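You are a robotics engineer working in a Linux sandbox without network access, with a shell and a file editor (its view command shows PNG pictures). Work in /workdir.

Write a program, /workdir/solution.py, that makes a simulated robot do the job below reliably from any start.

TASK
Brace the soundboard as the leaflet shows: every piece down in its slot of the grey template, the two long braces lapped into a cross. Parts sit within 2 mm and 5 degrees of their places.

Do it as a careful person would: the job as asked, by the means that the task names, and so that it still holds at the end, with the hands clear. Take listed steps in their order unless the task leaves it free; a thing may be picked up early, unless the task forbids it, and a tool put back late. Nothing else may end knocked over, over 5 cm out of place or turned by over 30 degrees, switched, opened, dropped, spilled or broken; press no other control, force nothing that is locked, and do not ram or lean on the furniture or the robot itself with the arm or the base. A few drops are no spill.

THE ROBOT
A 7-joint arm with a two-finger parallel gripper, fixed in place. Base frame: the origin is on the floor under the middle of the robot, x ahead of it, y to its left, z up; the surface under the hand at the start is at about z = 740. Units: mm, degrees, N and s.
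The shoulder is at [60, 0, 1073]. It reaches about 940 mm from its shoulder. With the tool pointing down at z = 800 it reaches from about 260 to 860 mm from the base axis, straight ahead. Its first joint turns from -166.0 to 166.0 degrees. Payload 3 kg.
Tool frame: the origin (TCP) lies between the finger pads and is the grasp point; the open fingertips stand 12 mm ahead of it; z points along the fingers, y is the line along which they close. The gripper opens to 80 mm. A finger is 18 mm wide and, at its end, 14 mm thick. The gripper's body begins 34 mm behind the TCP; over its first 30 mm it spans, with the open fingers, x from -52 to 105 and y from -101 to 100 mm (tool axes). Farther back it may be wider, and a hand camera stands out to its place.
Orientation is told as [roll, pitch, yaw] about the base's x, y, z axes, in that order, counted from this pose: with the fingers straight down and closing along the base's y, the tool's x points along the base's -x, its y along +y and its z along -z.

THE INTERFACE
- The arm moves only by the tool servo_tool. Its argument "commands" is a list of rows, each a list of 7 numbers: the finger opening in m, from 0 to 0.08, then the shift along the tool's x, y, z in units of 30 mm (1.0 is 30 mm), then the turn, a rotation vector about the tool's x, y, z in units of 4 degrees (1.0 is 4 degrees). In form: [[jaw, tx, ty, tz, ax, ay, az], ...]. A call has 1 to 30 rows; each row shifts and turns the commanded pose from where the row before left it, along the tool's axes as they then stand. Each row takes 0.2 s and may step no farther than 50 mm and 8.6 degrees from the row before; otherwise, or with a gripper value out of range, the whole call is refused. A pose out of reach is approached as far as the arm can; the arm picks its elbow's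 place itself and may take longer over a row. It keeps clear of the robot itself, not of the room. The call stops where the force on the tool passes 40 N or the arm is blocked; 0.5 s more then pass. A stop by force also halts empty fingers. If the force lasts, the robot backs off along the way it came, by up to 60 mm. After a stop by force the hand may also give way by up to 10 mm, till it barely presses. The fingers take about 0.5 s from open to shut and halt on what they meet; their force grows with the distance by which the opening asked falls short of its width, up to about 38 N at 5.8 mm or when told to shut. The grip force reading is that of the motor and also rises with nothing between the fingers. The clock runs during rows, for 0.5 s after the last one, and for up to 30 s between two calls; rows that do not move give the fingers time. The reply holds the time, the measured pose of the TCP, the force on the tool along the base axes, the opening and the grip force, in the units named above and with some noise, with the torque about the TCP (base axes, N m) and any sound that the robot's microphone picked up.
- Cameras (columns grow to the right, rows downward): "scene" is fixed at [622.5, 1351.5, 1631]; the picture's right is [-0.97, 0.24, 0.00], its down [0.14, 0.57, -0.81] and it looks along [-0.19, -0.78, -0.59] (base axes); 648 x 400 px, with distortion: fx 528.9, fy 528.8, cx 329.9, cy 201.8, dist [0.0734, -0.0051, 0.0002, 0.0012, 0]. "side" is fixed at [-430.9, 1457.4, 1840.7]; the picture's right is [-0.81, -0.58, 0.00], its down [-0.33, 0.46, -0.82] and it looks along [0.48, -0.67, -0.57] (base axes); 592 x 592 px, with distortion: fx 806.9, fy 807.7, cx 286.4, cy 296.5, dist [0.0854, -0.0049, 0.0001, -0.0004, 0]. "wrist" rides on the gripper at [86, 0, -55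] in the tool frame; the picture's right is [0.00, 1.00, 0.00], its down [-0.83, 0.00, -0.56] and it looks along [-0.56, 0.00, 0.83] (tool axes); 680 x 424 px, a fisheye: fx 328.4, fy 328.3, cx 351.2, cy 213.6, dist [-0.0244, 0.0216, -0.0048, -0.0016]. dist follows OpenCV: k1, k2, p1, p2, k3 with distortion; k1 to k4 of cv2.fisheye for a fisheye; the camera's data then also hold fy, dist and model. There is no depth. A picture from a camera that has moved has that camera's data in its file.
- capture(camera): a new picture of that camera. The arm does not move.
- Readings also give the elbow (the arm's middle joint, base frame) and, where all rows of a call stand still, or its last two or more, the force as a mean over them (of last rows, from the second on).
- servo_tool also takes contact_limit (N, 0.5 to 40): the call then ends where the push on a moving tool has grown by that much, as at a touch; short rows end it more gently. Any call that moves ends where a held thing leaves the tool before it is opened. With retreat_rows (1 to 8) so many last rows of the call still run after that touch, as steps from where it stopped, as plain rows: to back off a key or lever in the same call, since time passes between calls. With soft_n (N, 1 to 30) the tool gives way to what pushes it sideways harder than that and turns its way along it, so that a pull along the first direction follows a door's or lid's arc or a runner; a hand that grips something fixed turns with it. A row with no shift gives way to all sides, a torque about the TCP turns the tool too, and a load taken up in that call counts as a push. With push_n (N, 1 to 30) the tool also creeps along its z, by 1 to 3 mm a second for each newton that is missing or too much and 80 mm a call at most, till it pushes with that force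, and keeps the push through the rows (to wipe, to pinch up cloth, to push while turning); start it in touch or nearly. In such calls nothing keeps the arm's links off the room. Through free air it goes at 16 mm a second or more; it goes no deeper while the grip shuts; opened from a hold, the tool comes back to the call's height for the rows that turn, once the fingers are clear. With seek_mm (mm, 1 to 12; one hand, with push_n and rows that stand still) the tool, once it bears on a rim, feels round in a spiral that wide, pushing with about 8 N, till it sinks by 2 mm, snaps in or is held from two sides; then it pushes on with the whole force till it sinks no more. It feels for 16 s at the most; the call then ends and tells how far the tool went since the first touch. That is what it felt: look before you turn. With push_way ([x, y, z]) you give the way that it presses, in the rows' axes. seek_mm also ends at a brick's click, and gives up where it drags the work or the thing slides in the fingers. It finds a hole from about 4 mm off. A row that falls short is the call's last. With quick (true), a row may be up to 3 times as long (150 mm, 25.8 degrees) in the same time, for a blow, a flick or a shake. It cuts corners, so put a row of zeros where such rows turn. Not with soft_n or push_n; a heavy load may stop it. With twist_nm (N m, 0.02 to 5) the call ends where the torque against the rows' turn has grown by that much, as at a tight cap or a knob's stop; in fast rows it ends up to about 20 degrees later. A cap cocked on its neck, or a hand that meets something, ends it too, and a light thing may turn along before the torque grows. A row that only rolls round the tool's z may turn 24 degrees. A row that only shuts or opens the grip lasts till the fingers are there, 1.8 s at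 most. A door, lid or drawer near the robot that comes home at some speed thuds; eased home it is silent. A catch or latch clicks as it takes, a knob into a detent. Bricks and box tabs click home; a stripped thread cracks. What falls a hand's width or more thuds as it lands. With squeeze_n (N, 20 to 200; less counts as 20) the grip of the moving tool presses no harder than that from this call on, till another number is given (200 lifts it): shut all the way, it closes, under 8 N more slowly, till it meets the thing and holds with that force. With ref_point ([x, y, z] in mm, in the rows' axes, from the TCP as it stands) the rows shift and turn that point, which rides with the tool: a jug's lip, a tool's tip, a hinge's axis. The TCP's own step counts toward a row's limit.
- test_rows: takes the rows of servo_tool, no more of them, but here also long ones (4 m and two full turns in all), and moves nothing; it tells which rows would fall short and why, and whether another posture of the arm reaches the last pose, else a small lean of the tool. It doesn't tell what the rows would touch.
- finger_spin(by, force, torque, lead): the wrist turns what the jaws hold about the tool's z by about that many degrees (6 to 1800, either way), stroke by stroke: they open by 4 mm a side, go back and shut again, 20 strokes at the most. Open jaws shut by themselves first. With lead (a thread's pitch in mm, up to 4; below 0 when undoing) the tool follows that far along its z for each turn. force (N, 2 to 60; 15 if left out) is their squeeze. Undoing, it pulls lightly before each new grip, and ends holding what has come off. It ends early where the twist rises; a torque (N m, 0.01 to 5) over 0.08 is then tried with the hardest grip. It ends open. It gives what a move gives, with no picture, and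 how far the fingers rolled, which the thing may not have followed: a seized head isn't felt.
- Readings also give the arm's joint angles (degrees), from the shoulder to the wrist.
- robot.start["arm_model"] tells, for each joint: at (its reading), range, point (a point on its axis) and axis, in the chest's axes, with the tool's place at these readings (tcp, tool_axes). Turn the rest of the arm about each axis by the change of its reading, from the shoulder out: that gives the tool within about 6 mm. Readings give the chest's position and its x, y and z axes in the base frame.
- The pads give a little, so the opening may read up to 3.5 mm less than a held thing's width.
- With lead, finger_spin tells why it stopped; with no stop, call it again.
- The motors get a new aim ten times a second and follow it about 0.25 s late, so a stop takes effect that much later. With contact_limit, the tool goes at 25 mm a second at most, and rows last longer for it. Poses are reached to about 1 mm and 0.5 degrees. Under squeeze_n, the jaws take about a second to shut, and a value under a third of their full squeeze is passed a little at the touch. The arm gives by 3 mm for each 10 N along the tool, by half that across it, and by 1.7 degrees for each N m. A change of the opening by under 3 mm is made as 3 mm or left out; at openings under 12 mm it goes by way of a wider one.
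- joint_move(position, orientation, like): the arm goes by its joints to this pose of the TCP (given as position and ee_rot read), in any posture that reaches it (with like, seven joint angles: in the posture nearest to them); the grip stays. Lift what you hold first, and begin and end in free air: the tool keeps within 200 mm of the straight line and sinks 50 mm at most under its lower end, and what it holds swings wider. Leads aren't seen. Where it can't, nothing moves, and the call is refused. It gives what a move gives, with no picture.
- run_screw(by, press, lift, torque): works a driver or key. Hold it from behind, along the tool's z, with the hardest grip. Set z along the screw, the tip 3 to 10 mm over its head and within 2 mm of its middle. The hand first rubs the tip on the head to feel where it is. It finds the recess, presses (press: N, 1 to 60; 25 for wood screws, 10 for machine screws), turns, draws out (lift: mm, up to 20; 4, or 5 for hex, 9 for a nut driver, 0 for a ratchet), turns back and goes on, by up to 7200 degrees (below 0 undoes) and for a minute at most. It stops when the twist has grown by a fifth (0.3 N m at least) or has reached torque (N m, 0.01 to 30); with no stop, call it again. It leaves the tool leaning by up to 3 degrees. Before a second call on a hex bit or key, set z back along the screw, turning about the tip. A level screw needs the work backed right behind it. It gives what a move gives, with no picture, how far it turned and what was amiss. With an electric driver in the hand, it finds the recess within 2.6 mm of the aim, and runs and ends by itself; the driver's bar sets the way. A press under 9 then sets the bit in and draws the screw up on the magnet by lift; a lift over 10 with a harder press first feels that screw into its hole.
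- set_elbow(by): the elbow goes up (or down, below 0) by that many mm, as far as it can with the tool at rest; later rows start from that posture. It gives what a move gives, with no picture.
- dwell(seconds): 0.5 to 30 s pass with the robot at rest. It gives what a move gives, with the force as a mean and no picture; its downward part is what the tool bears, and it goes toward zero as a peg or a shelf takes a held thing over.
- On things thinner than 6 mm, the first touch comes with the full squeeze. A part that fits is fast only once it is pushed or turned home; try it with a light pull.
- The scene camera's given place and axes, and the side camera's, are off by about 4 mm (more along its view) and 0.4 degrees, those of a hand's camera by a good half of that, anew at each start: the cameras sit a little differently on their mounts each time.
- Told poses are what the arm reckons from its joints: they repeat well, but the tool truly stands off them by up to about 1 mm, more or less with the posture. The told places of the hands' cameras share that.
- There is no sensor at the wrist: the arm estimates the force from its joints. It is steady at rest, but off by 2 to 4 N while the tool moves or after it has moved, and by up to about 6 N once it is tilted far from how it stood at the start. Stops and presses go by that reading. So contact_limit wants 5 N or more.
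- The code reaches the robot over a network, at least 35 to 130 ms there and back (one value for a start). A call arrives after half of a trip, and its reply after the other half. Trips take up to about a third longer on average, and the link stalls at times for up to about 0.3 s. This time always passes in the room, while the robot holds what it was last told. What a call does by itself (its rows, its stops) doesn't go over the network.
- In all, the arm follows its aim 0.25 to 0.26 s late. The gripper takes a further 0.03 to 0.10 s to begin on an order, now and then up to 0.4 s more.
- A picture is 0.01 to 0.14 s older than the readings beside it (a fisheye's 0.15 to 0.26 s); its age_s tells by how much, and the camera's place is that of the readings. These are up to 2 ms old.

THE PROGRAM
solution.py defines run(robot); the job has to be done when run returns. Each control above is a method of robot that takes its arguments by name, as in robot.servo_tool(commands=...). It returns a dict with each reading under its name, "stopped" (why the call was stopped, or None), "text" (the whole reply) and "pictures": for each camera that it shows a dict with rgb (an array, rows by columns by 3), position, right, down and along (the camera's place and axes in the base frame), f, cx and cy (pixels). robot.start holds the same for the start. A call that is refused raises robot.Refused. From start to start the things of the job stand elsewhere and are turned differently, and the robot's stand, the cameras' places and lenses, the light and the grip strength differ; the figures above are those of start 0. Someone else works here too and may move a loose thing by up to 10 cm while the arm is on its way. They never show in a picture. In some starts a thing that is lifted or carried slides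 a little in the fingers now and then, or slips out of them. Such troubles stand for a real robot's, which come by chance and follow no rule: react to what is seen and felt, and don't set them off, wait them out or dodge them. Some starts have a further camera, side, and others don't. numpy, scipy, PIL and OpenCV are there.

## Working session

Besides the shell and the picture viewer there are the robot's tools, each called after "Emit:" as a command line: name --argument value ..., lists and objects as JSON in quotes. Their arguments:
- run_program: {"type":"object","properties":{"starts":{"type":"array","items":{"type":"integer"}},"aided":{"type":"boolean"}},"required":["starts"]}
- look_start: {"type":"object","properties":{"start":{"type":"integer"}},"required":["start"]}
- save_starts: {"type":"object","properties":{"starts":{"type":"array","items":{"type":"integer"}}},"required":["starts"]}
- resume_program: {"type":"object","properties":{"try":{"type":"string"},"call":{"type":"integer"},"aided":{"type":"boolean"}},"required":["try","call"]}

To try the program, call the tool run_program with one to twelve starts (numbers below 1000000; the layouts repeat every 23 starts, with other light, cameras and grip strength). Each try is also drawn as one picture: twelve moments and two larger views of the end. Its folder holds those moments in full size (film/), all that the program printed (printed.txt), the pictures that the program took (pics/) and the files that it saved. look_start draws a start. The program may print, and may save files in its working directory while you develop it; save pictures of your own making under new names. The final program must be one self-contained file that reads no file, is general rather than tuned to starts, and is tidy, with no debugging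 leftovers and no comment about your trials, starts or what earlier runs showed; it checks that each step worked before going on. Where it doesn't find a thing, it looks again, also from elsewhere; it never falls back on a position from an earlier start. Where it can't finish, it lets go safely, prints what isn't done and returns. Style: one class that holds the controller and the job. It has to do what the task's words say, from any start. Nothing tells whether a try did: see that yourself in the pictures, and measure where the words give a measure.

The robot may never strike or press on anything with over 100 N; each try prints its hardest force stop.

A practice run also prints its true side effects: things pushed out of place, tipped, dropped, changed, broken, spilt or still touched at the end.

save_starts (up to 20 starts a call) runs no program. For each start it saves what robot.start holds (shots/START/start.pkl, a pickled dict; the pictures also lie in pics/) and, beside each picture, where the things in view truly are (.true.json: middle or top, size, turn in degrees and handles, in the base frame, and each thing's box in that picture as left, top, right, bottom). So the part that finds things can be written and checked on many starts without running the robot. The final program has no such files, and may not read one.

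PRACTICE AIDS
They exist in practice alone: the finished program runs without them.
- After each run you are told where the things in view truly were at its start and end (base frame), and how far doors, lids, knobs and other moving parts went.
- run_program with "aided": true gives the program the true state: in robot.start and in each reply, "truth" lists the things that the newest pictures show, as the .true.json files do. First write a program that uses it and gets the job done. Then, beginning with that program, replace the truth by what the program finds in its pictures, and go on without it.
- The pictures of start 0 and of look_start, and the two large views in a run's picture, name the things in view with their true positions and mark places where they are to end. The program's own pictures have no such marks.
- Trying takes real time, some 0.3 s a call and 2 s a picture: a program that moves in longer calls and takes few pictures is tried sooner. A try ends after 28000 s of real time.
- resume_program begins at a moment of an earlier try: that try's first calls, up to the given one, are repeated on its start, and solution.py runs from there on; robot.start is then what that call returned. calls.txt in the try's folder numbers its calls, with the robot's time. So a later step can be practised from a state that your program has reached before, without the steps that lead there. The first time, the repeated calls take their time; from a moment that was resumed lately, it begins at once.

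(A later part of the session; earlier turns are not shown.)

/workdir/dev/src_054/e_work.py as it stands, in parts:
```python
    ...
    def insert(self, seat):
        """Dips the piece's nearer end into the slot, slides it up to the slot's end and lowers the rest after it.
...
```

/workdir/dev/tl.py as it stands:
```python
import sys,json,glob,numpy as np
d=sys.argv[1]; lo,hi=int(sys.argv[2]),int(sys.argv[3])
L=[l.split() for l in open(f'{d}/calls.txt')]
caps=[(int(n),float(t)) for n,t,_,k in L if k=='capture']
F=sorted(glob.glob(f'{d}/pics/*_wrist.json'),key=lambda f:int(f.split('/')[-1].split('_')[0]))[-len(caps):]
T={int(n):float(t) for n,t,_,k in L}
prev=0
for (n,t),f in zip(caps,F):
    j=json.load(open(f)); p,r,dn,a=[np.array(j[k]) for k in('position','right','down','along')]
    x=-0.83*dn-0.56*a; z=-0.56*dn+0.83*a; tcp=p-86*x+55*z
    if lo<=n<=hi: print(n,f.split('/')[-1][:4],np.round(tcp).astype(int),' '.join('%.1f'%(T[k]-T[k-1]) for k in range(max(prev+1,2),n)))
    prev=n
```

Emit:
run_program --starts '[2007,2008,2009,2010,2011,2012,2013,2014]'

```text
start 2007: the program ran to its end; ended at 968 s after 463 calls; force stops 0; side effects: none; picture: runs/057_start2007/film.png
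truly, at the start (base frame, mm): top-notched cross brace middle [357.0, 566.0, 748.0], turned 49.0 degrees; bottom-notched cross brace middle [668.0, 108.0, 748.0], turned 44.0 degrees; thick cross bar middle [878.0, 299.0, 748.0], turned 55.0 degrees; long tone bar middle [144.0, 675.0, 747.0], turned 65.0 degrees; short tone bar middle [260.0, 601.0, 747.0], turned 29.0 degrees; finger brace middle [196.0, 488.0, 746.0], turned 50.0 degrees; finger brace middle [316.0, 725.0, 746.0], turned 155.0 degrees; finger brace middle [272.0, 684.0, 746.0], turned -129.0 degrees; finger brace middle [720.0, 22.0, 746.0], turned 44.0 degrees; finger brace middle [786.0, 140.0, 746.0], turned -178.0 degrees; finger brace middle [616.0, -41.0, 746.0], turned 8.0 degrees; flat neck graft middle [771.0, -53.0, 744.0], turned -168.0 degrees; tail block middle [148.0, 419.0, 755.0], turned -123.0 degrees; dark bridge plate middle [890.0, 65.0, 753.0], turned -28.0 degrees
truly, at the end (base frame, mm): top-notched cross brace middle [453.0, 297.0, 763.0], turned 0.0 degrees; bottom-notched cross brace middle [488.0, 332.0, 763.0], turned -90.0 degrees; thick cross bar middle [578.0, 207.0, 763.0], turned 45.0 degrees; long tone bar middle [403.0, 388.0, 762.0], turned 59.0 degrees; short tone bar middle [369.0, 408.0, 762.0], turned 59.0 degrees; finger brace middle [519.0, 369.0, 761.0], turned 0.0 degrees; finger brace middle [516.0, 194.0, 761.0], turned 135.0 degrees; finger brace middle [519.0, 409.0, 761.0], turned 180.0 degrees; finger brace middle [376.0, 265.0, 761.0], turned 90.0 degrees; finger brace middle [591.0, 269.0, 761.0], turned 135.0 degrees; finger brace middle [416.0, 265.0, 761.0], turned -90.0 degrees; flat neck graft middle [599.0, 186.0, 759.0], turned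 -135.0 degrees; tail block middle [346.0, 438.0, 770.0], turned -135.0 degrees; dark bridge plate middle [438.0, 347.0, 757.0], turned -45.0 degrees; bracing leaflet middle [715.0, 571.0, 873.0], turned -47.0 degrees

start 2008: the program ran to its end; ended at 936 s after 444 calls; force stops 0; side effects: none; picture: runs/057_start2008/film.png
truly, at the start (base frame, mm): top-notched cross brace middle [123.0, 659.0, 748.0], turned -151.0 degrees; bottom-notched cross brace middle [883.0, -6.0, 748.0], turned -153.0 degrees; thick cross bar middle [678.0, 83.0, 748.0], turned 56.0 degrees; long tone bar middle [281.0, 570.0, 747.0], turned 45.0 degrees; short tone bar middle [243.0, 493.0, 747.0], turned 45.0 degrees; finger brace middle [81.0, 458.0, 746.0], turned 87.0 degrees; finger brace middle [370.0, 682.0, 746.0], turned -15.0 degrees; finger brace middle [301.0, 727.0, 746.0], turned -17.0 degrees; finger brace middle [383.0, 76.0, 746.0], turned 119.0 degrees; finger brace middle [656.0, 343.0, 746.0], turned 150.0 degrees; finger brace middle [787.0, 202.0, 746.0], turned 76.0 degrees; flat neck graft middle [669.0, -55.0, 744.0], turned 71.0 degrees; tail block middle [133.0, 509.0, 755.0], turned 2.0 degrees; dark bridge plate middle [852.0, 89.0, 753.0], turned -45.0 degrees
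truly, at the end (base frame, mm): top-notched cross brace middle [418.0, 261.0, 763.0], turned 0.0 degrees; bottom-notched cross brace middle [453.0, 296.0, 763.0], turned -90.0 degrees; thick cross bar middle [542.0, 172.0, 763.0], turned 45.0 degrees; long tone bar middle [367.0, 353.0, 762.0], turned 59.0 degrees; short tone bar middle [333.0, 373.0, 762.0], turned 59.0 degrees; finger brace middle [380.0, 229.0, 761.0], turned 91.0 degrees; finger brace middle [485.0, 373.0, 761.0], turned 0.0 degrees; finger brace middle [480.0, 158.0, 761.0], turned -45.0 degrees; finger brace middle [485.0, 334.0, 761.0], turned -180.0 degrees; finger brace middle [340.0, 229.0, 761.0], turned 90.0 degrees; finger brace middle [555.0, 234.0, 761.0], turned 135.0 degrees; flat neck graft middle [563.0, 150.0, 759.0], turned 45.0 degrees; tail block middle [311.0, 404.0, 770.0], turned 45.0 degrees; dark bridge plate middle [402.0, 312.0, 757.0], turned -45.0 degrees

start 2009: the program ran to its end; ended at 893 s after 423 calls; force stops 0; side effects: none; picture: runs/057_start2009/film.png
truly, at the start (base frame, mm): top-notched cross brace middle [682.0, 358.0, 748.0], turned -157.0 degrees; bottom-notched cross brace middle [342.0, -387.0, 748.0], turned -87.0 degrees; thick cross bar middle [514.0, -307.0, 748.0], turned 164.0 degrees; long tone bar middle [396.0, 511.0, 747.0], turned -8.0 degrees; short tone bar middle [756.0, 500.0, 747.0], turned 125.0 degrees; finger brace middle [502.0, 358.0, 746.0], turned 82.0 degrees; finger brace middle [436.0, 435.0, 746.0], turned 118.0 degrees; finger brace middle [349.0, 346.0, 746.0], turned -100.0 degrees; finger brace middle [501.0, -484.0, 746.0], turned 175.0 degrees; finger brace middle [696.0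, -412.0, 746.0], turned 54.0 degrees; finger brace middle [419.0, -398.0, 746.0], turned -152.0 degrees; flat neck graft middle [658.0, -232.0, 744.0], turned 165.0 degrees; tail block middle [427.0, 319.0, 755.0], turned -63.0 degrees; dark bridge plate middle [586.0, -400.0, 753.0], turned -75.0 degrees; wooden rest middle [586.0, -400.0, 745.0], turned 15.0 degrees
truly, at the end (base frame, mm): top-notched cross brace middle [480.0, 39.0, 763.0], turned -45.0 degrees; bottom-notched cross brace middle [529.0, 39.0, 763.0], turned -135.0 degrees; thick cross bar middle [505.0, -112.0, 763.0], turned 180.0 degrees; long tone bar middle [509.0, 140.0, 762.0], turned 14.0 degrees; short tone bar middle [500.0, 178.0, 762.0], turned 14.0 degrees; finger brace middle [579.0, 43.0, 761.0], turned 135.0 degrees; finger brace middle [431.0, 43.0, 761.0], turned 45.0 degrees; finger brace middle [607.0, 72.0, 761.0], turned 135.0 degrees; finger brace middle [452.0, -77.0, 761.0], turned -90.0 degrees; finger brace middle [558.0, -78.0, 761.0], turned 90.0 degrees; finger brace middle [403.0, 71.0, 761.0], turned -135.0 degrees; flat neck graft middle [505.0, -142.0, 759.0], turned 180.0 degrees; tail block middle [505.0, 215.0, 770.0], turned 0.0 degrees; dark bridge plate middle [505.0, 86.0, 757.0], turned -90.0 degrees

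start 2010: the program ran to its end; ended at 949 s after 463 calls; force stops 0; side effects: none; picture: runs/057_start2010/film.png
truly, at the start (base frame, mm): top-notched cross brace middle [255.0, 571.0, 748.0], turned 45.0 degrees; bottom-notched cross brace middle [664.0, 167.0, 748.0], turned 42.0 degrees; thick cross bar middle [711.0, 140.0, 748.0], turned 47.0 degrees; long tone bar middle [297.0, 717.0, 747.0], turned -121.0 degrees; short tone bar middle [183.0, 703.0, 747.0], turned 41.0 degrees; finger brace middle [368.0, 702.0, 746.0], turned 96.0 degrees; finger brace middle [10.0, 676.0, 746.0], turned 118.0 degrees; finger brace middle [108.0, 605.0, 746.0], turned -134.0 degrees; finger brace middle [794.0, 43.0, 746.0], turned -122.0 degrees; finger brace middle [629.0, 50.0, 746.0], turned 161.0 degrees; finger brace middle [592.0, 151.0, 746.0], turned -158.0 degrees; flat neck graft middle [551.0, 22.0, 744.0], turned 154.0 degrees; tail block middle [511.0, 552.0, 755.0], turned 131.0 degrees; dark bridge plate middle [792.0, 130.0, 753.0], turned -51.0 degrees
truly, at the end (base frame, mm): top-notched cross brace middle [417.0, 333.0, 763.0], turned 0.0 degrees; bottom-notched cross brace middle [452.0, 368.0, 763.0], turned -90.0 degrees; thick cross bar middle [542.0, 242.0, 763.0], turned 45.0 degrees; long tone bar middle [367.0, 424.0, 762.0], turned -121.0 degrees; short tone bar middle [333.0, 444.0, 762.0], turned 59.0 degrees; finger brace middle [484.0, 444.0, 761.0], turned 0.0 degrees; finger brace middle [479.0, 230.0, 761.0], turned -45.0 degrees; finger brace middle [340.0, 301.0, 761.0], turned -90.0 degrees; finger brace middle [555.0, 305.0, 761.0], turned -45.0 degrees; finger brace middle [380.0, 300.0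, 761.0], turned 90.0 degrees; finger brace middle [485.0, 405.0, 761.0], turned -180.0 degrees; flat neck graft middle [563.0, 221.0, 759.0], turned -135.0 degrees; tail block middle [311.0, 473.0, 770.0], turned 45.0 degrees; dark bridge plate middle [402.0, 383.0, 757.0], turned -45.0 degrees; bracing leaflet middle [690.0, 605.0, 873.0], turned -43.0 degrees

start 2011: the program ran to its end; ended at 865 s after 418 calls; force stops 1, the hardest at 40 N; side effects: none; picture: runs/057_start2011/film.png
truly, at the start (base frame, mm): top-notched cross brace middle [172.0, 538.0, 748.0], turned -136.0 degrees; bottom-notched cross brace middle [624.0, 164.0, 748.0], turned 38.0 degrees; thick cross bar middle [673.0, 106.0, 748.0], turned 40.0 degrees; long tone bar middle [266.0, 552.0, 747.0], turned -125.0 degrees; short tone bar middle [59.0, 638.0, 747.0], turned 46.0 degrees; finger brace middle [119.0, 601.0, 746.0], turned -34.0 degrees; finger brace middle [230.0, 697.0, 746.0], turned 68.0 degrees; finger brace middle [151.0, 668.0, 746.0], turned -39.0 degrees; finger brace middle [558.0, -1.0, 746.0], turned 3.0 degrees; finger brace middle [794.0, 262.0, 746.0], turned -99.0 degrees; finger brace middle [607.0, -106.0, 746.0], turned -12.0 degrees; flat neck graft middle [668.0, -145.0, 744.0], turned 59.0 degrees; tail block middle [130.0, 771.0, 755.0], turned -55.0 degrees; dark bridge plate middle [727.0, 55.0, 753.0], turned -62.0 degrees; bracing leaflet middle [590.0, 552.0, 873.0], turned -47.0 degrees
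truly, at the end (base frame, mm): top-notched cross brace middle [382.0, 297.0, 763.0], turned 0.0 degrees; bottom-notched cross brace middle [417.0, 333.0, 763.0], turned -90.0 degrees; thick cross bar middle [507.0, 207.0, 763.0], turned 45.0 degrees; long tone bar middle [332.0, 389.0, 762.0], turned -121.0 degrees; short tone bar middle [298.0, 409.0, 762.0], turned 59.0 degrees; finger brace middle [305.0, 265.0, 761.0], turned -90.0 degrees; finger brace middle [448.0, 409.0, 761.0], turned 0.0 degrees; finger brace middle [445.0, 194.0, 761.0], turned -45.0 degrees; finger brace middle [345.0, 265.0, 761.0], turned 90.0 degrees; finger brace middle [449.0, 370.0, 761.0], turned 0.0 degrees; finger brace middle [519.0, 270.0, 761.0], turned -45.0 degrees; flat neck graft middle [528.0, 186.0, 759.0], turned 45.0 degrees; tail block middle [275.0, 438.0, 770.0], turned -135.0 degrees; dark bridge plate middle [367.0, 347.0, 757.0], turned -45.0 degrees; bracing leaflet middle [590.0, 552.0, 873.0], turned -47.0 degrees

start 2012: the program ran to its end; ended at 967 s after 483 calls; force stops 0; side effects: none; picture: runs/057_start2012/film.png
truly, at the start (base frame, mm): top-notched cross brace middle [569.0, 313.0, 748.0], turned 0.0 degrees; bottom-notched cross brace middle [523.0, -432.0, 748.0], turned 91.0 degrees; thick cross bar middle [737.0, -266.0, 748.0], turned 11.0 degrees; long tone bar middle [621.0, 390.0, 747.0], turned 162.0 degrees; short tone bar middle [670.0, 284.0, 747.0], turned 6.0 degrees; finger brace middle [505.0, 372.0, 746.0], turned 163.0 degrees; finger brace middle [446.0, 475.0, 746.0], turned -174.0 degrees; finger brace middle [610.0, 491.0, 746.0], turned -166.0 degrees; finger brace middle [613.0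, -383.0, 746.0], turned -105.0 degrees; finger brace middle [688.0, -475.0, 746.0], turned 20.0 degrees; finger brace middle [474.0, -312.0, 746.0], turned -1.0 degrees; flat neck graft middle [582.0, -224.0, 744.0], turned -1.0 degrees; tail block middle [606.0, 550.0, 755.0], turned -163.0 degrees; dark bridge plate middle [728.0, -384.0, 753.0], turned -86.0 degrees
truly, at the end (base frame, mm): top-notched cross brace middle [580.0, 40.0, 763.0], turned -45.0 degrees; bottom-notched cross brace middle [630.0, 40.0, 763.0], turned -135.0 degrees; thick cross bar middle [605.0, -112.0, 763.0], turned 0.0 degrees; long tone bar middle [610.0, 140.0, 762.0], turned -166.0 degrees; short tone bar middle [600.0, 178.0, 762.0], turned 14.0 degrees; finger brace middle [707.0, 71.0, 761.0], turned 135.0 degrees; finger brace middle [503.0, 71.0, 761.0], turned -135.0 degrees; finger brace middle [678.0, 43.0, 761.0], turned 135.0 degrees; finger brace middle [658.0, -77.0, 761.0], turned -90.0 degrees; finger brace middle [552.0, -78.0, 761.0], turned 90.0 degrees; finger brace middle [531.0, 43.0, 761.0], turned 45.0 degrees; flat neck graft middle [605.0, -142.0, 759.0], turned 0.0 degrees; tail block middle [604.0, 215.0, 770.0], turned 180.0 degrees; dark bridge plate middle [605.0, 86.0, 757.0], turned -90.0 degrees; bracing leaflet middle [928.0, 49.0, 873.0], turned -84.0 degrees

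start 2013: the program ran to its end; ended at 1034 s after 478 calls; force stops 0; side effects: none; picture: runs/057_start2013/film.png
truly, at the start (base frame, mm): top-notched cross brace middle [286.0, 606.0, 748.0], turned -140.0 degrees; bottom-notched cross brace middle [601.0, 198.0, 748.0], turned 45.0 degrees; thick cross bar middle [648.0, 191.0, 748.0], turned 53.0 degrees; long tone bar middle [192.0, 791.0, 747.0], turned 145.0 degrees; short tone bar middle [93.0, 431.0, 747.0], turned 128.0 degrees; finger brace middle [73.0, 505.0, 746.0], turned -31.0 degrees; finger brace middle [113.0, 698.0, 746.0], turned 43.0 degrees; finger brace middle [100.0, 598.0, 746.0], turned 180.0 degrees; finger brace middle [554.0, 59.0, 746.0], turned -92.0 degrees; finger brace middle [789.0, 101.0, 746.0], turned -128.0 degrees; finger brace middle [635.0, -32.0, 746.0], turned -26.0 degrees; flat neck graft middle [867.0, 171.0, 744.0], turned -30.0 degrees; tail block middle [200.0, 661.0, 755.0], turned 95.0 degrees; dark bridge plate middle [688.0, 90.0, 753.0], turned -37.0 degrees
truly, at the end (base frame, mm): top-notched cross brace middle [382.0, 368.0, 763.0], turned 0.0 degrees; bottom-notched cross brace middle [417.0, 403.0, 763.0], turned -90.0 degrees; thick cross bar middle [507.0, 278.0, 763.0], turned 45.0 degrees; long tone bar middle [332.0, 459.0, 762.0], turned 59.0 degrees; short tone bar middle [298.0, 479.0, 762.0], turned 59.0 degrees; finger brace middle [450.0, 440.0, 761.0], turned 0.0 degrees; finger brace middle [305.0, 335.0, 761.0], turned 90.0 degrees; finger brace middle [450.0, 480.0, 761.0], turned -180.0 degrees; finger brace middle [345.0, 335.0, 761.0], turned -90.0 degrees; finger brace middle [520.0, 340.0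, 761.0], turned -45.0 degrees; finger brace middle [445.0, 265.0, 761.0], turned -45.0 degrees; flat neck graft middle [528.0, 257.0, 759.0], turned 45.0 degrees; tail block middle [275.0, 509.0, 770.0], turned 45.0 degrees; dark bridge plate middle [367.0, 418.0, 757.0], turned -45.0 degrees

start 2014: the program ran to its end; ended at 972 s after 476 calls; force stops 0; side effects: none; picture: runs/057_start2014/film.png
truly, at the start (base frame, mm): top-notched cross brace middle [150.0, 550.0, 748.0], turned 48.0 degrees; bottom-notched cross brace middle [515.0, 195.0, 748.0], turned 48.0 degrees; thick cross bar middle [581.0, 198.0, 748.0], turned 50.0 degrees; long tone bar middle [236.0, 746.0, 747.0], turned 48.0 degrees; short tone bar middle [174.0, 830.0, 747.0], turned -24.0 degrees; finger brace middle [122.0, 804.0, 746.0], turned 138.0 degrees; finger brace middle [117.0, 627.0, 746.0], turned -66.0 degrees; finger brace middle [97.0, 706.0, 746.0], turned -176.0 degrees; finger brace middle [563.0, 6.0, 746.0], turned -139.0 degrees; finger brace middle [849.0, 202.0, 746.0], turned -150.0 degrees; finger brace middle [729.0, 68.0, 746.0], turned -102.0 degrees; flat neck graft middle [649.0, 131.0, 744.0], turned 45.0 degrees; tail block middle [24.0, 608.0, 755.0], turned 101.0 degrees; dark bridge plate middle [748.0, 239.0, 753.0], turned -28.0 degrees
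truly, at the end (base frame, mm): top-notched cross brace middle [312.0, 368.0, 763.0], turned 0.0 degrees; bottom-notched cross brace middle [347.0, 403.0, 763.0], turned -90.0 degrees; thick cross bar middle [436.0, 277.0, 763.0], turned 45.0 degrees; long tone bar middle [262.0, 459.0, 762.0], turned 59.0 degrees; short tone bar middle [228.0, 479.0, 762.0], turned -121.0 degrees; finger brace middle [235.0, 335.0, 761.0], turned 90.0 degrees; finger brace middle [378.0, 439.0, 761.0], turned -180.0 degrees; finger brace middle [379.0, 480.0, 761.0], turned -180.0 degrees; finger brace middle [274.0, 335.0, 761.0], turned -90.0 degrees; finger brace middle [374.0, 266.0, 761.0], turned -44.0 degrees; finger brace middle [450.0, 340.0, 761.0], turned -45.0 degrees; flat neck graft middle [457.0, 256.0, 759.0], turned 45.0 degrees; tail block middle [205.0, 509.0, 770.0], turned 45.0 degrees; dark bridge plate middle [296.0, 418.0, 757.0], turned -45.0 degrees
```

```bash
cd /workdir && cat > dev/meas.py <<'EOF'
import numpy as np, sys
sys.path.insert(0,'/workdir'); import solution as S
# order: low X, high X, thick, long, short, 6 fingers, graft, tail, plate  (x y turn)
D={
2001:"380 240 -45,430 240 -135,406 88 0,410 340 14,400 378 -166,507 271 135,479 243 -45,331 243 -134,304 272 -135,352 122 -90,458 123 90,405 58 0,405 415 -180,405 286 -90",
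2002:"453 297 0,488 332 -90,577 207 45,403 388 -121,369 408 59,416 264 90,519 409 0,519 369 0,516 194 135,376 264 90,591 269 -45,599 185 -135,346 438 -135,437 347 -45",
2003:"418 262 0,453 297 -90,542 171 45,367 353 -121,334 373 -121,340 230 90,484 374 -1,381 229 -90,485 334 0,480 159 -45,555 234 135,563 151 45,311 403 -135,402 311 -45",
2004:"382 368 0,417 403 -90,507 277 -135,332 460 59,298 479 -121,449 440 -180,305 335 90,345 336 -90,445 265 -45,448 480 0,520 340 135,528 257 45,276 510 -135,367 418 -45",
2005:"480 -60 -45,530 -60 -135,504 -212 180,510 40 -166,500 78 -166,607 -29 135,403 -29 -135,578 -56 135,431 -57 45,558 -177 -90,452 -178 90,505 -242 0,505 115 180,505 -14 -90",
2006:"558 262 0,593 296 -90,684 172 45,508 353 -121,475 373 59,626 334 0,482 229 90,625 374 0,621 160 135,696 235 -45,522 229 -90,705 151 45,452 403 45,544 312 -45",
2007:"453 297 0,488 332 -90,578 207 45,403 388 59,369 408 59,519 369 0,516 194 135,519 409 180,376 265 90,591 269 135,416 265 -90,599 186 -135,346 438 -135,438 347 -45",
2008:"418 261 0,453 296 -90,542 172 45,367 353 59,333 373 59,380 229 91,485 373 0,480 158 -45,485 334 -180,340 229 90,555 234 135,563 150 45,311 404 45,402 312 -45",
2009:"480 39 -45,529 39 -135,505 -112 180,509 140 14,500 178 14,579 43 135,431 43 45,607 72 135,452 -77 -90,558 -78 90,403 71 -135,505 -142 180,505 215 0,505 86 -90",
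2010:"417 333 0,452 368 -90,542 242 45,367 424 -121,333 444 59,484 444 0,479 230 -45,340 301 -90,555 305 -45,380 300 90,485 405 -180,563 221 -135,311 473 45,402 383 -45",
2011:"382 297 0,417 333 -90,507 207 45,332 389 -121,298 409 59,305 265 -90,448 409 0,445 194 -45,345 265 90,449 370 0,519 270 -45,528 186 45,275 438 -135,367 347 -45",
2012:"580 40 -45,630 40 -135,605 -112 0,610 140 -166,600 178 14,707 71 135,503 71 -135,678 43 135,658 -77 -90,552 -78 90,531 43 45,605 -142 0,604 215 180,605 86 -90",
2013:"382 368 0,417 403 -90,507 278 45,332 459 59,298 479 59,450 440 0,305 335 90,450 480 -180,345 335 -90,520 340 -45,445 265 -45,528 257 45,275 509 45,367 418 -45",
2014:"312 368 0,347 403 -90,436 277 45,262 459 59,228 479 -121,235 335 90,378 439 -180,379 480 -180,274 335 -90,374 266 -44,450 340 -45,457 256 45,205 509 45,296 418 -45"}
P=np.array([s[1:] for s in S.STEPS],float)
for k,t in D.items():
    E=np.array([r.split() for r in t.split(',')],float); yaw=E[-1,2]; a=np.radians(yaw); R=np.array([[np.cos(a),-np.sin(a)],[np.sin(a),np.cos(a)]])
    Q=P[:,:2]@R.T; Q+=E[:,:2].mean(0)-Q.mean(0)
    d=np.linalg.norm(E[:,None,:2]-Q,axis=2); m=d.argmin(1)
    da=(E[:,2]-P[m,2]-yaw+90)%180-90
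    print(k,len(set(m)),m[[0,1,2,3,4,11,12,13]],'max mm %.1f'%d.min(1).max(),'max deg',abs(da[:-1]).max())
EOF
python3 dev/meas.py; cat runs/05[47]_start20*/printed.txt
for d in runs/054_start20* runs/057_start20*; do echo $d $(python3 dev/tl.py $d 36 999 | awk '{gsub(/[][]/," "); if ($5>838) printf "%s:%s ", $1,$5}'); done
```

```text
2001 14 [ 1  2 12  3  4 11 13  0] max mm 0.9 max deg 1.0
2002 14 [ 1  2 12  3  4 11 13  0] max mm 0.9 max deg 0.0
2003 14 [ 1  2 12  3  4 11 13  0] max mm 0.8 max deg 1.0
2004 14 [ 1  2 12  3  4 11 13  0] max mm 1.1 max deg 0.0
2005 14 [ 1  2 12  3  4 11 13  0] max mm 0.9 max deg 0.0
2006 14 [ 1  2 12  3  4 11 13  0] max mm 1.0 max deg 0.0
2007 14 [ 1  2 12  3  4 11 13  0] max mm 0.9 max deg 0.0
2008 14 [ 1  2 12  3  4 11 13  0] max mm 1.2 max deg 1.0
2009 14 [ 1  2 12  3  4 11 13  0] max mm 0.9 max deg 0.0
2010 14 [ 1  2 12  3  4 11 13  0] max mm 1.1 max deg 0.0
2011 14 [ 1  2 12  3  4 11 13  0] max mm 0.9 max deg 0.0
2012 14 [ 1  2 12  3  4 11 13  0] max mm 0.9 max deg 0.0
2013 14 [ 1  2 12  3  4 11 13  0] max mm 0.9 max deg 0.0
2014 14 [ 1  2 12  3  4 11 13  0] max mm 1.1 max deg 1.0
runs/054_start2001
runs/054_start2002
runs/054_start2003 273:850 276:850 278:850 280:850
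runs/054_start2004
runs/054_start2005 172:853 175:853 177:853 179:853 194:858 196:858 198:858 200:859
runs/054_start2006
runs/057_start2007
runs/057_start2008 180:870 183:870 186:869 189:869
runs/057_start2009
runs/057_start2010 283:845 285:845 287:845 290:845
runs/057_start2011
runs/057_start2012 215:871 217:871 219:870 221:870
runs/057_start2013 53:850 55:850 57:851 59:850
runs/057_start2014
```

View /workdir/runs/057_start2011/film.png

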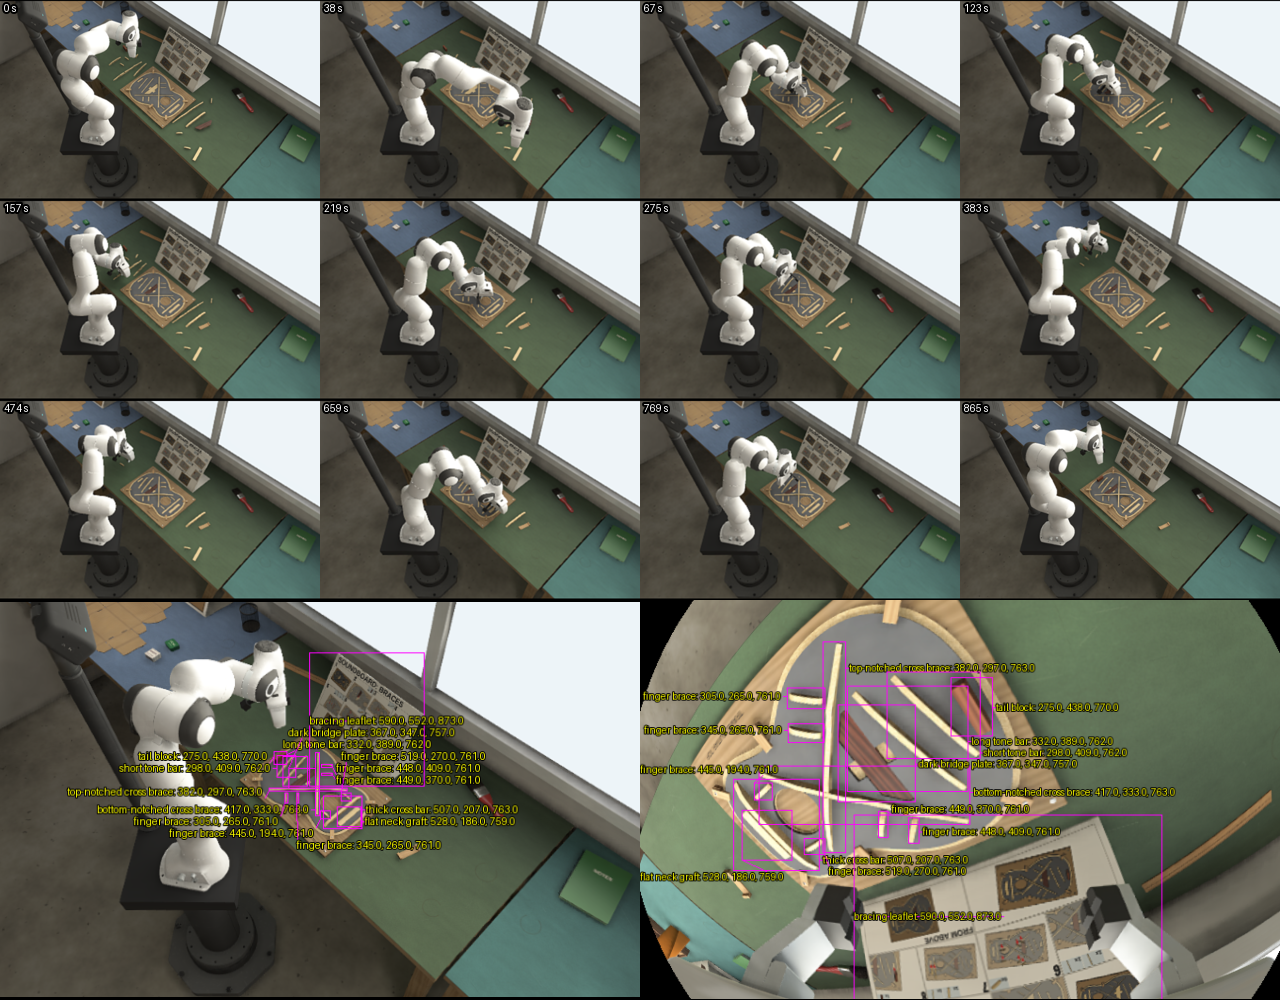

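```bash
cd /workdir && for a in "054_start2003 255 300" "057_start2008 160 200" "057_start2010 265 305" "057_start2012 195 240" "057_start2013 38 75"; do echo "== $a"; python3 dev/tl.py runs/$a; done; cmp solution.py runs/057_start2014/solution.py && cmp solution.py dev/final_054.py && echo identical; sed -n 1,22p solution.py; grep -n "^class \|^import\|^from" solution.py; grep -n -i "truth\|open(\|trial\|start [0-9]\|debug" solution.py; grep -n "print(" solution.py
```

```text
== 054_start2003 255 300
259 301_ [381 230 808] 2.1 2.0 1.2 1.2 1.2 1.2 1.2 1.2 1.2 1.2 1.2 1.2 1.2 1.2 4.8 1.2 1.9 2.4 5.0
261 303_ [536 -38 793] 3.9
263 305_ [519 -66 796] 4.1
273 316_ [498  24 850] 1.6 1.8 2.2 1.4 2.0 2.9 1.4 2.0 4.0
276 319_ [499  25 850] 0.9 4.0
278 321_ [498  25 850] 4.1
280 323_ [497  25 850] 4.0
282 325_ [485  18 790] 3.5
284 327_ [513  -9 790] 3.2
297 341_ [129 596 791] 1.5 1.8 2.0 1.4 2.0 3.4 3.0 1.4 1.6 2.4 6.7 1.2
299 344_ [142 567 796] 4.1
== 057_start2008 160 200
161 193_ [333 374 817] 2.0 2.0 1.1 1.2 1.2 1.2 1.2 1.2 4.6 1.2 1.4 2.3 4.0
163 196_ [638 314 792] 4.8
166 199_ [655 344 790] 6.9 2.8
178 212_ [412  92 793] 1.5 1.8 2.2 1.4 2.0 5.4 3.0 1.2 1.2 2.2 4.4
180 215_ [383  75 870] 5.5
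183 218_ [383  76 870] 1.0 4.0
186 221_ [383  76 869] 1.3 4.0
189 224_ [383  76 869] 1.2 4.0
192 228_ [429  53 792] 1.3 5.4
195 231_ [399  38 795] 1.4 4.0
== 057_start2010 265 305
273 315_ [340 299 808] 2.1 2.0 1.2 1.2 1.2 1.2 1.2 4.8 1.4 1.2 2.4 5.0
275 317_ [768  61 792] 5.1
277 319_ [795  44 796] 4.1
281 324_ [767  61 792] 1.3 2.0 4.0
283 326_ [794  44 845] 2.9
285 328_ [794  45 845] 4.1
287 330_ [795  44 845] 4.0
290 333_ [795  43 845] 1.2 4.1
293 336_ [801 -69 792] 1.5 2.8
295 338_ [775 -51 796] 4.2
303 347_ [575 312 794] 1.6 1.8 2.0 1.4 2.0 6.6 1.4
== 057_start2012 195 240
200 236_ [688  53 795] 1.6 1.8 2.0 1.3 2.0 6.6 1.2
211 248_ [679  44 808] 1.9 2.0 1.1 1.2 1.1 4.8 1.4 1.3 2.2 5.0
213 251_ [514 403 793] 4.2
215 253_ [505 372 871] 5.3
217 255_ [506 373 871] 4.1
219 257_ [505 373 870] 4.0
221 259_ [504 372 870] 4.0
224 263_ [552 467 792] 1.6 5.0
226 265_ [544 436 795] 4.1
233 272_ [705  56 795] 1.6 1.7 2.2 1.4 1.9 6.6
== 057_start2013 38 75
40 051_ [662 110 809] 4.5 2.0 1.9 6.0 1.2 2.2 11.3
42 053_ [674  73 802] 4.2
53 068_ [332 442 850] 1.5 2.1 1.6 1.5 2.0 6.7 1.3 1.2 2.0 3.9
55 070_ [331 443 850] 4.1
57 073_ [329 443 851] 4.0
59 075_ [329 442 850] 4.1
61 078_ [306 465 818] 4.9
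63 080_ [361 451 818] 5.1
65 083_ [313 426 812] 2.7
72 091_ [312 429 788] 1.5 2.0 1.6 1.5 2.0 1.9
identical
"""Braces a soundboard: finds the template and the pieces with the hand camera and seats them in the leaflet's order.

Poses are 4x4 matrices in mm, angles are in degrees. The board's frame has its origin on the template's top where
the long braces cross, x toward the neck. A piece's frame lies in the middle of its underside, x along its length.
"""
import itertools
from contextlib import suppress
from functools import reduce
from types import SimpleNamespace

import cv2
import numpy as np
from numpy.lib.stride_tricks import sliding_window_view
from numpy.linalg import inv, norm
from scipy.spatial.transform import Rotation
from scipy.special import ndtr


# ---------------------------------------------------------------- poses and paths

def shift(x=0.0, y=0.0, z=0.0):
    pose = np.eye(4)
6:import itertools
7:from contextlib import suppress
8:from functools import reduce
9:from types import SimpleNamespace
11:import cv2
12:import numpy as np
13:from numpy.lib.stride_tricks import sliding_window_view
14:from numpy.linalg import inv, norm
15:from scipy.spatial.transform import Rotation
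16:from scipy.special import ndtr
701:class Job:
1731:            print(f'Not finished: {error}. Not in their slots: {left}.')
```

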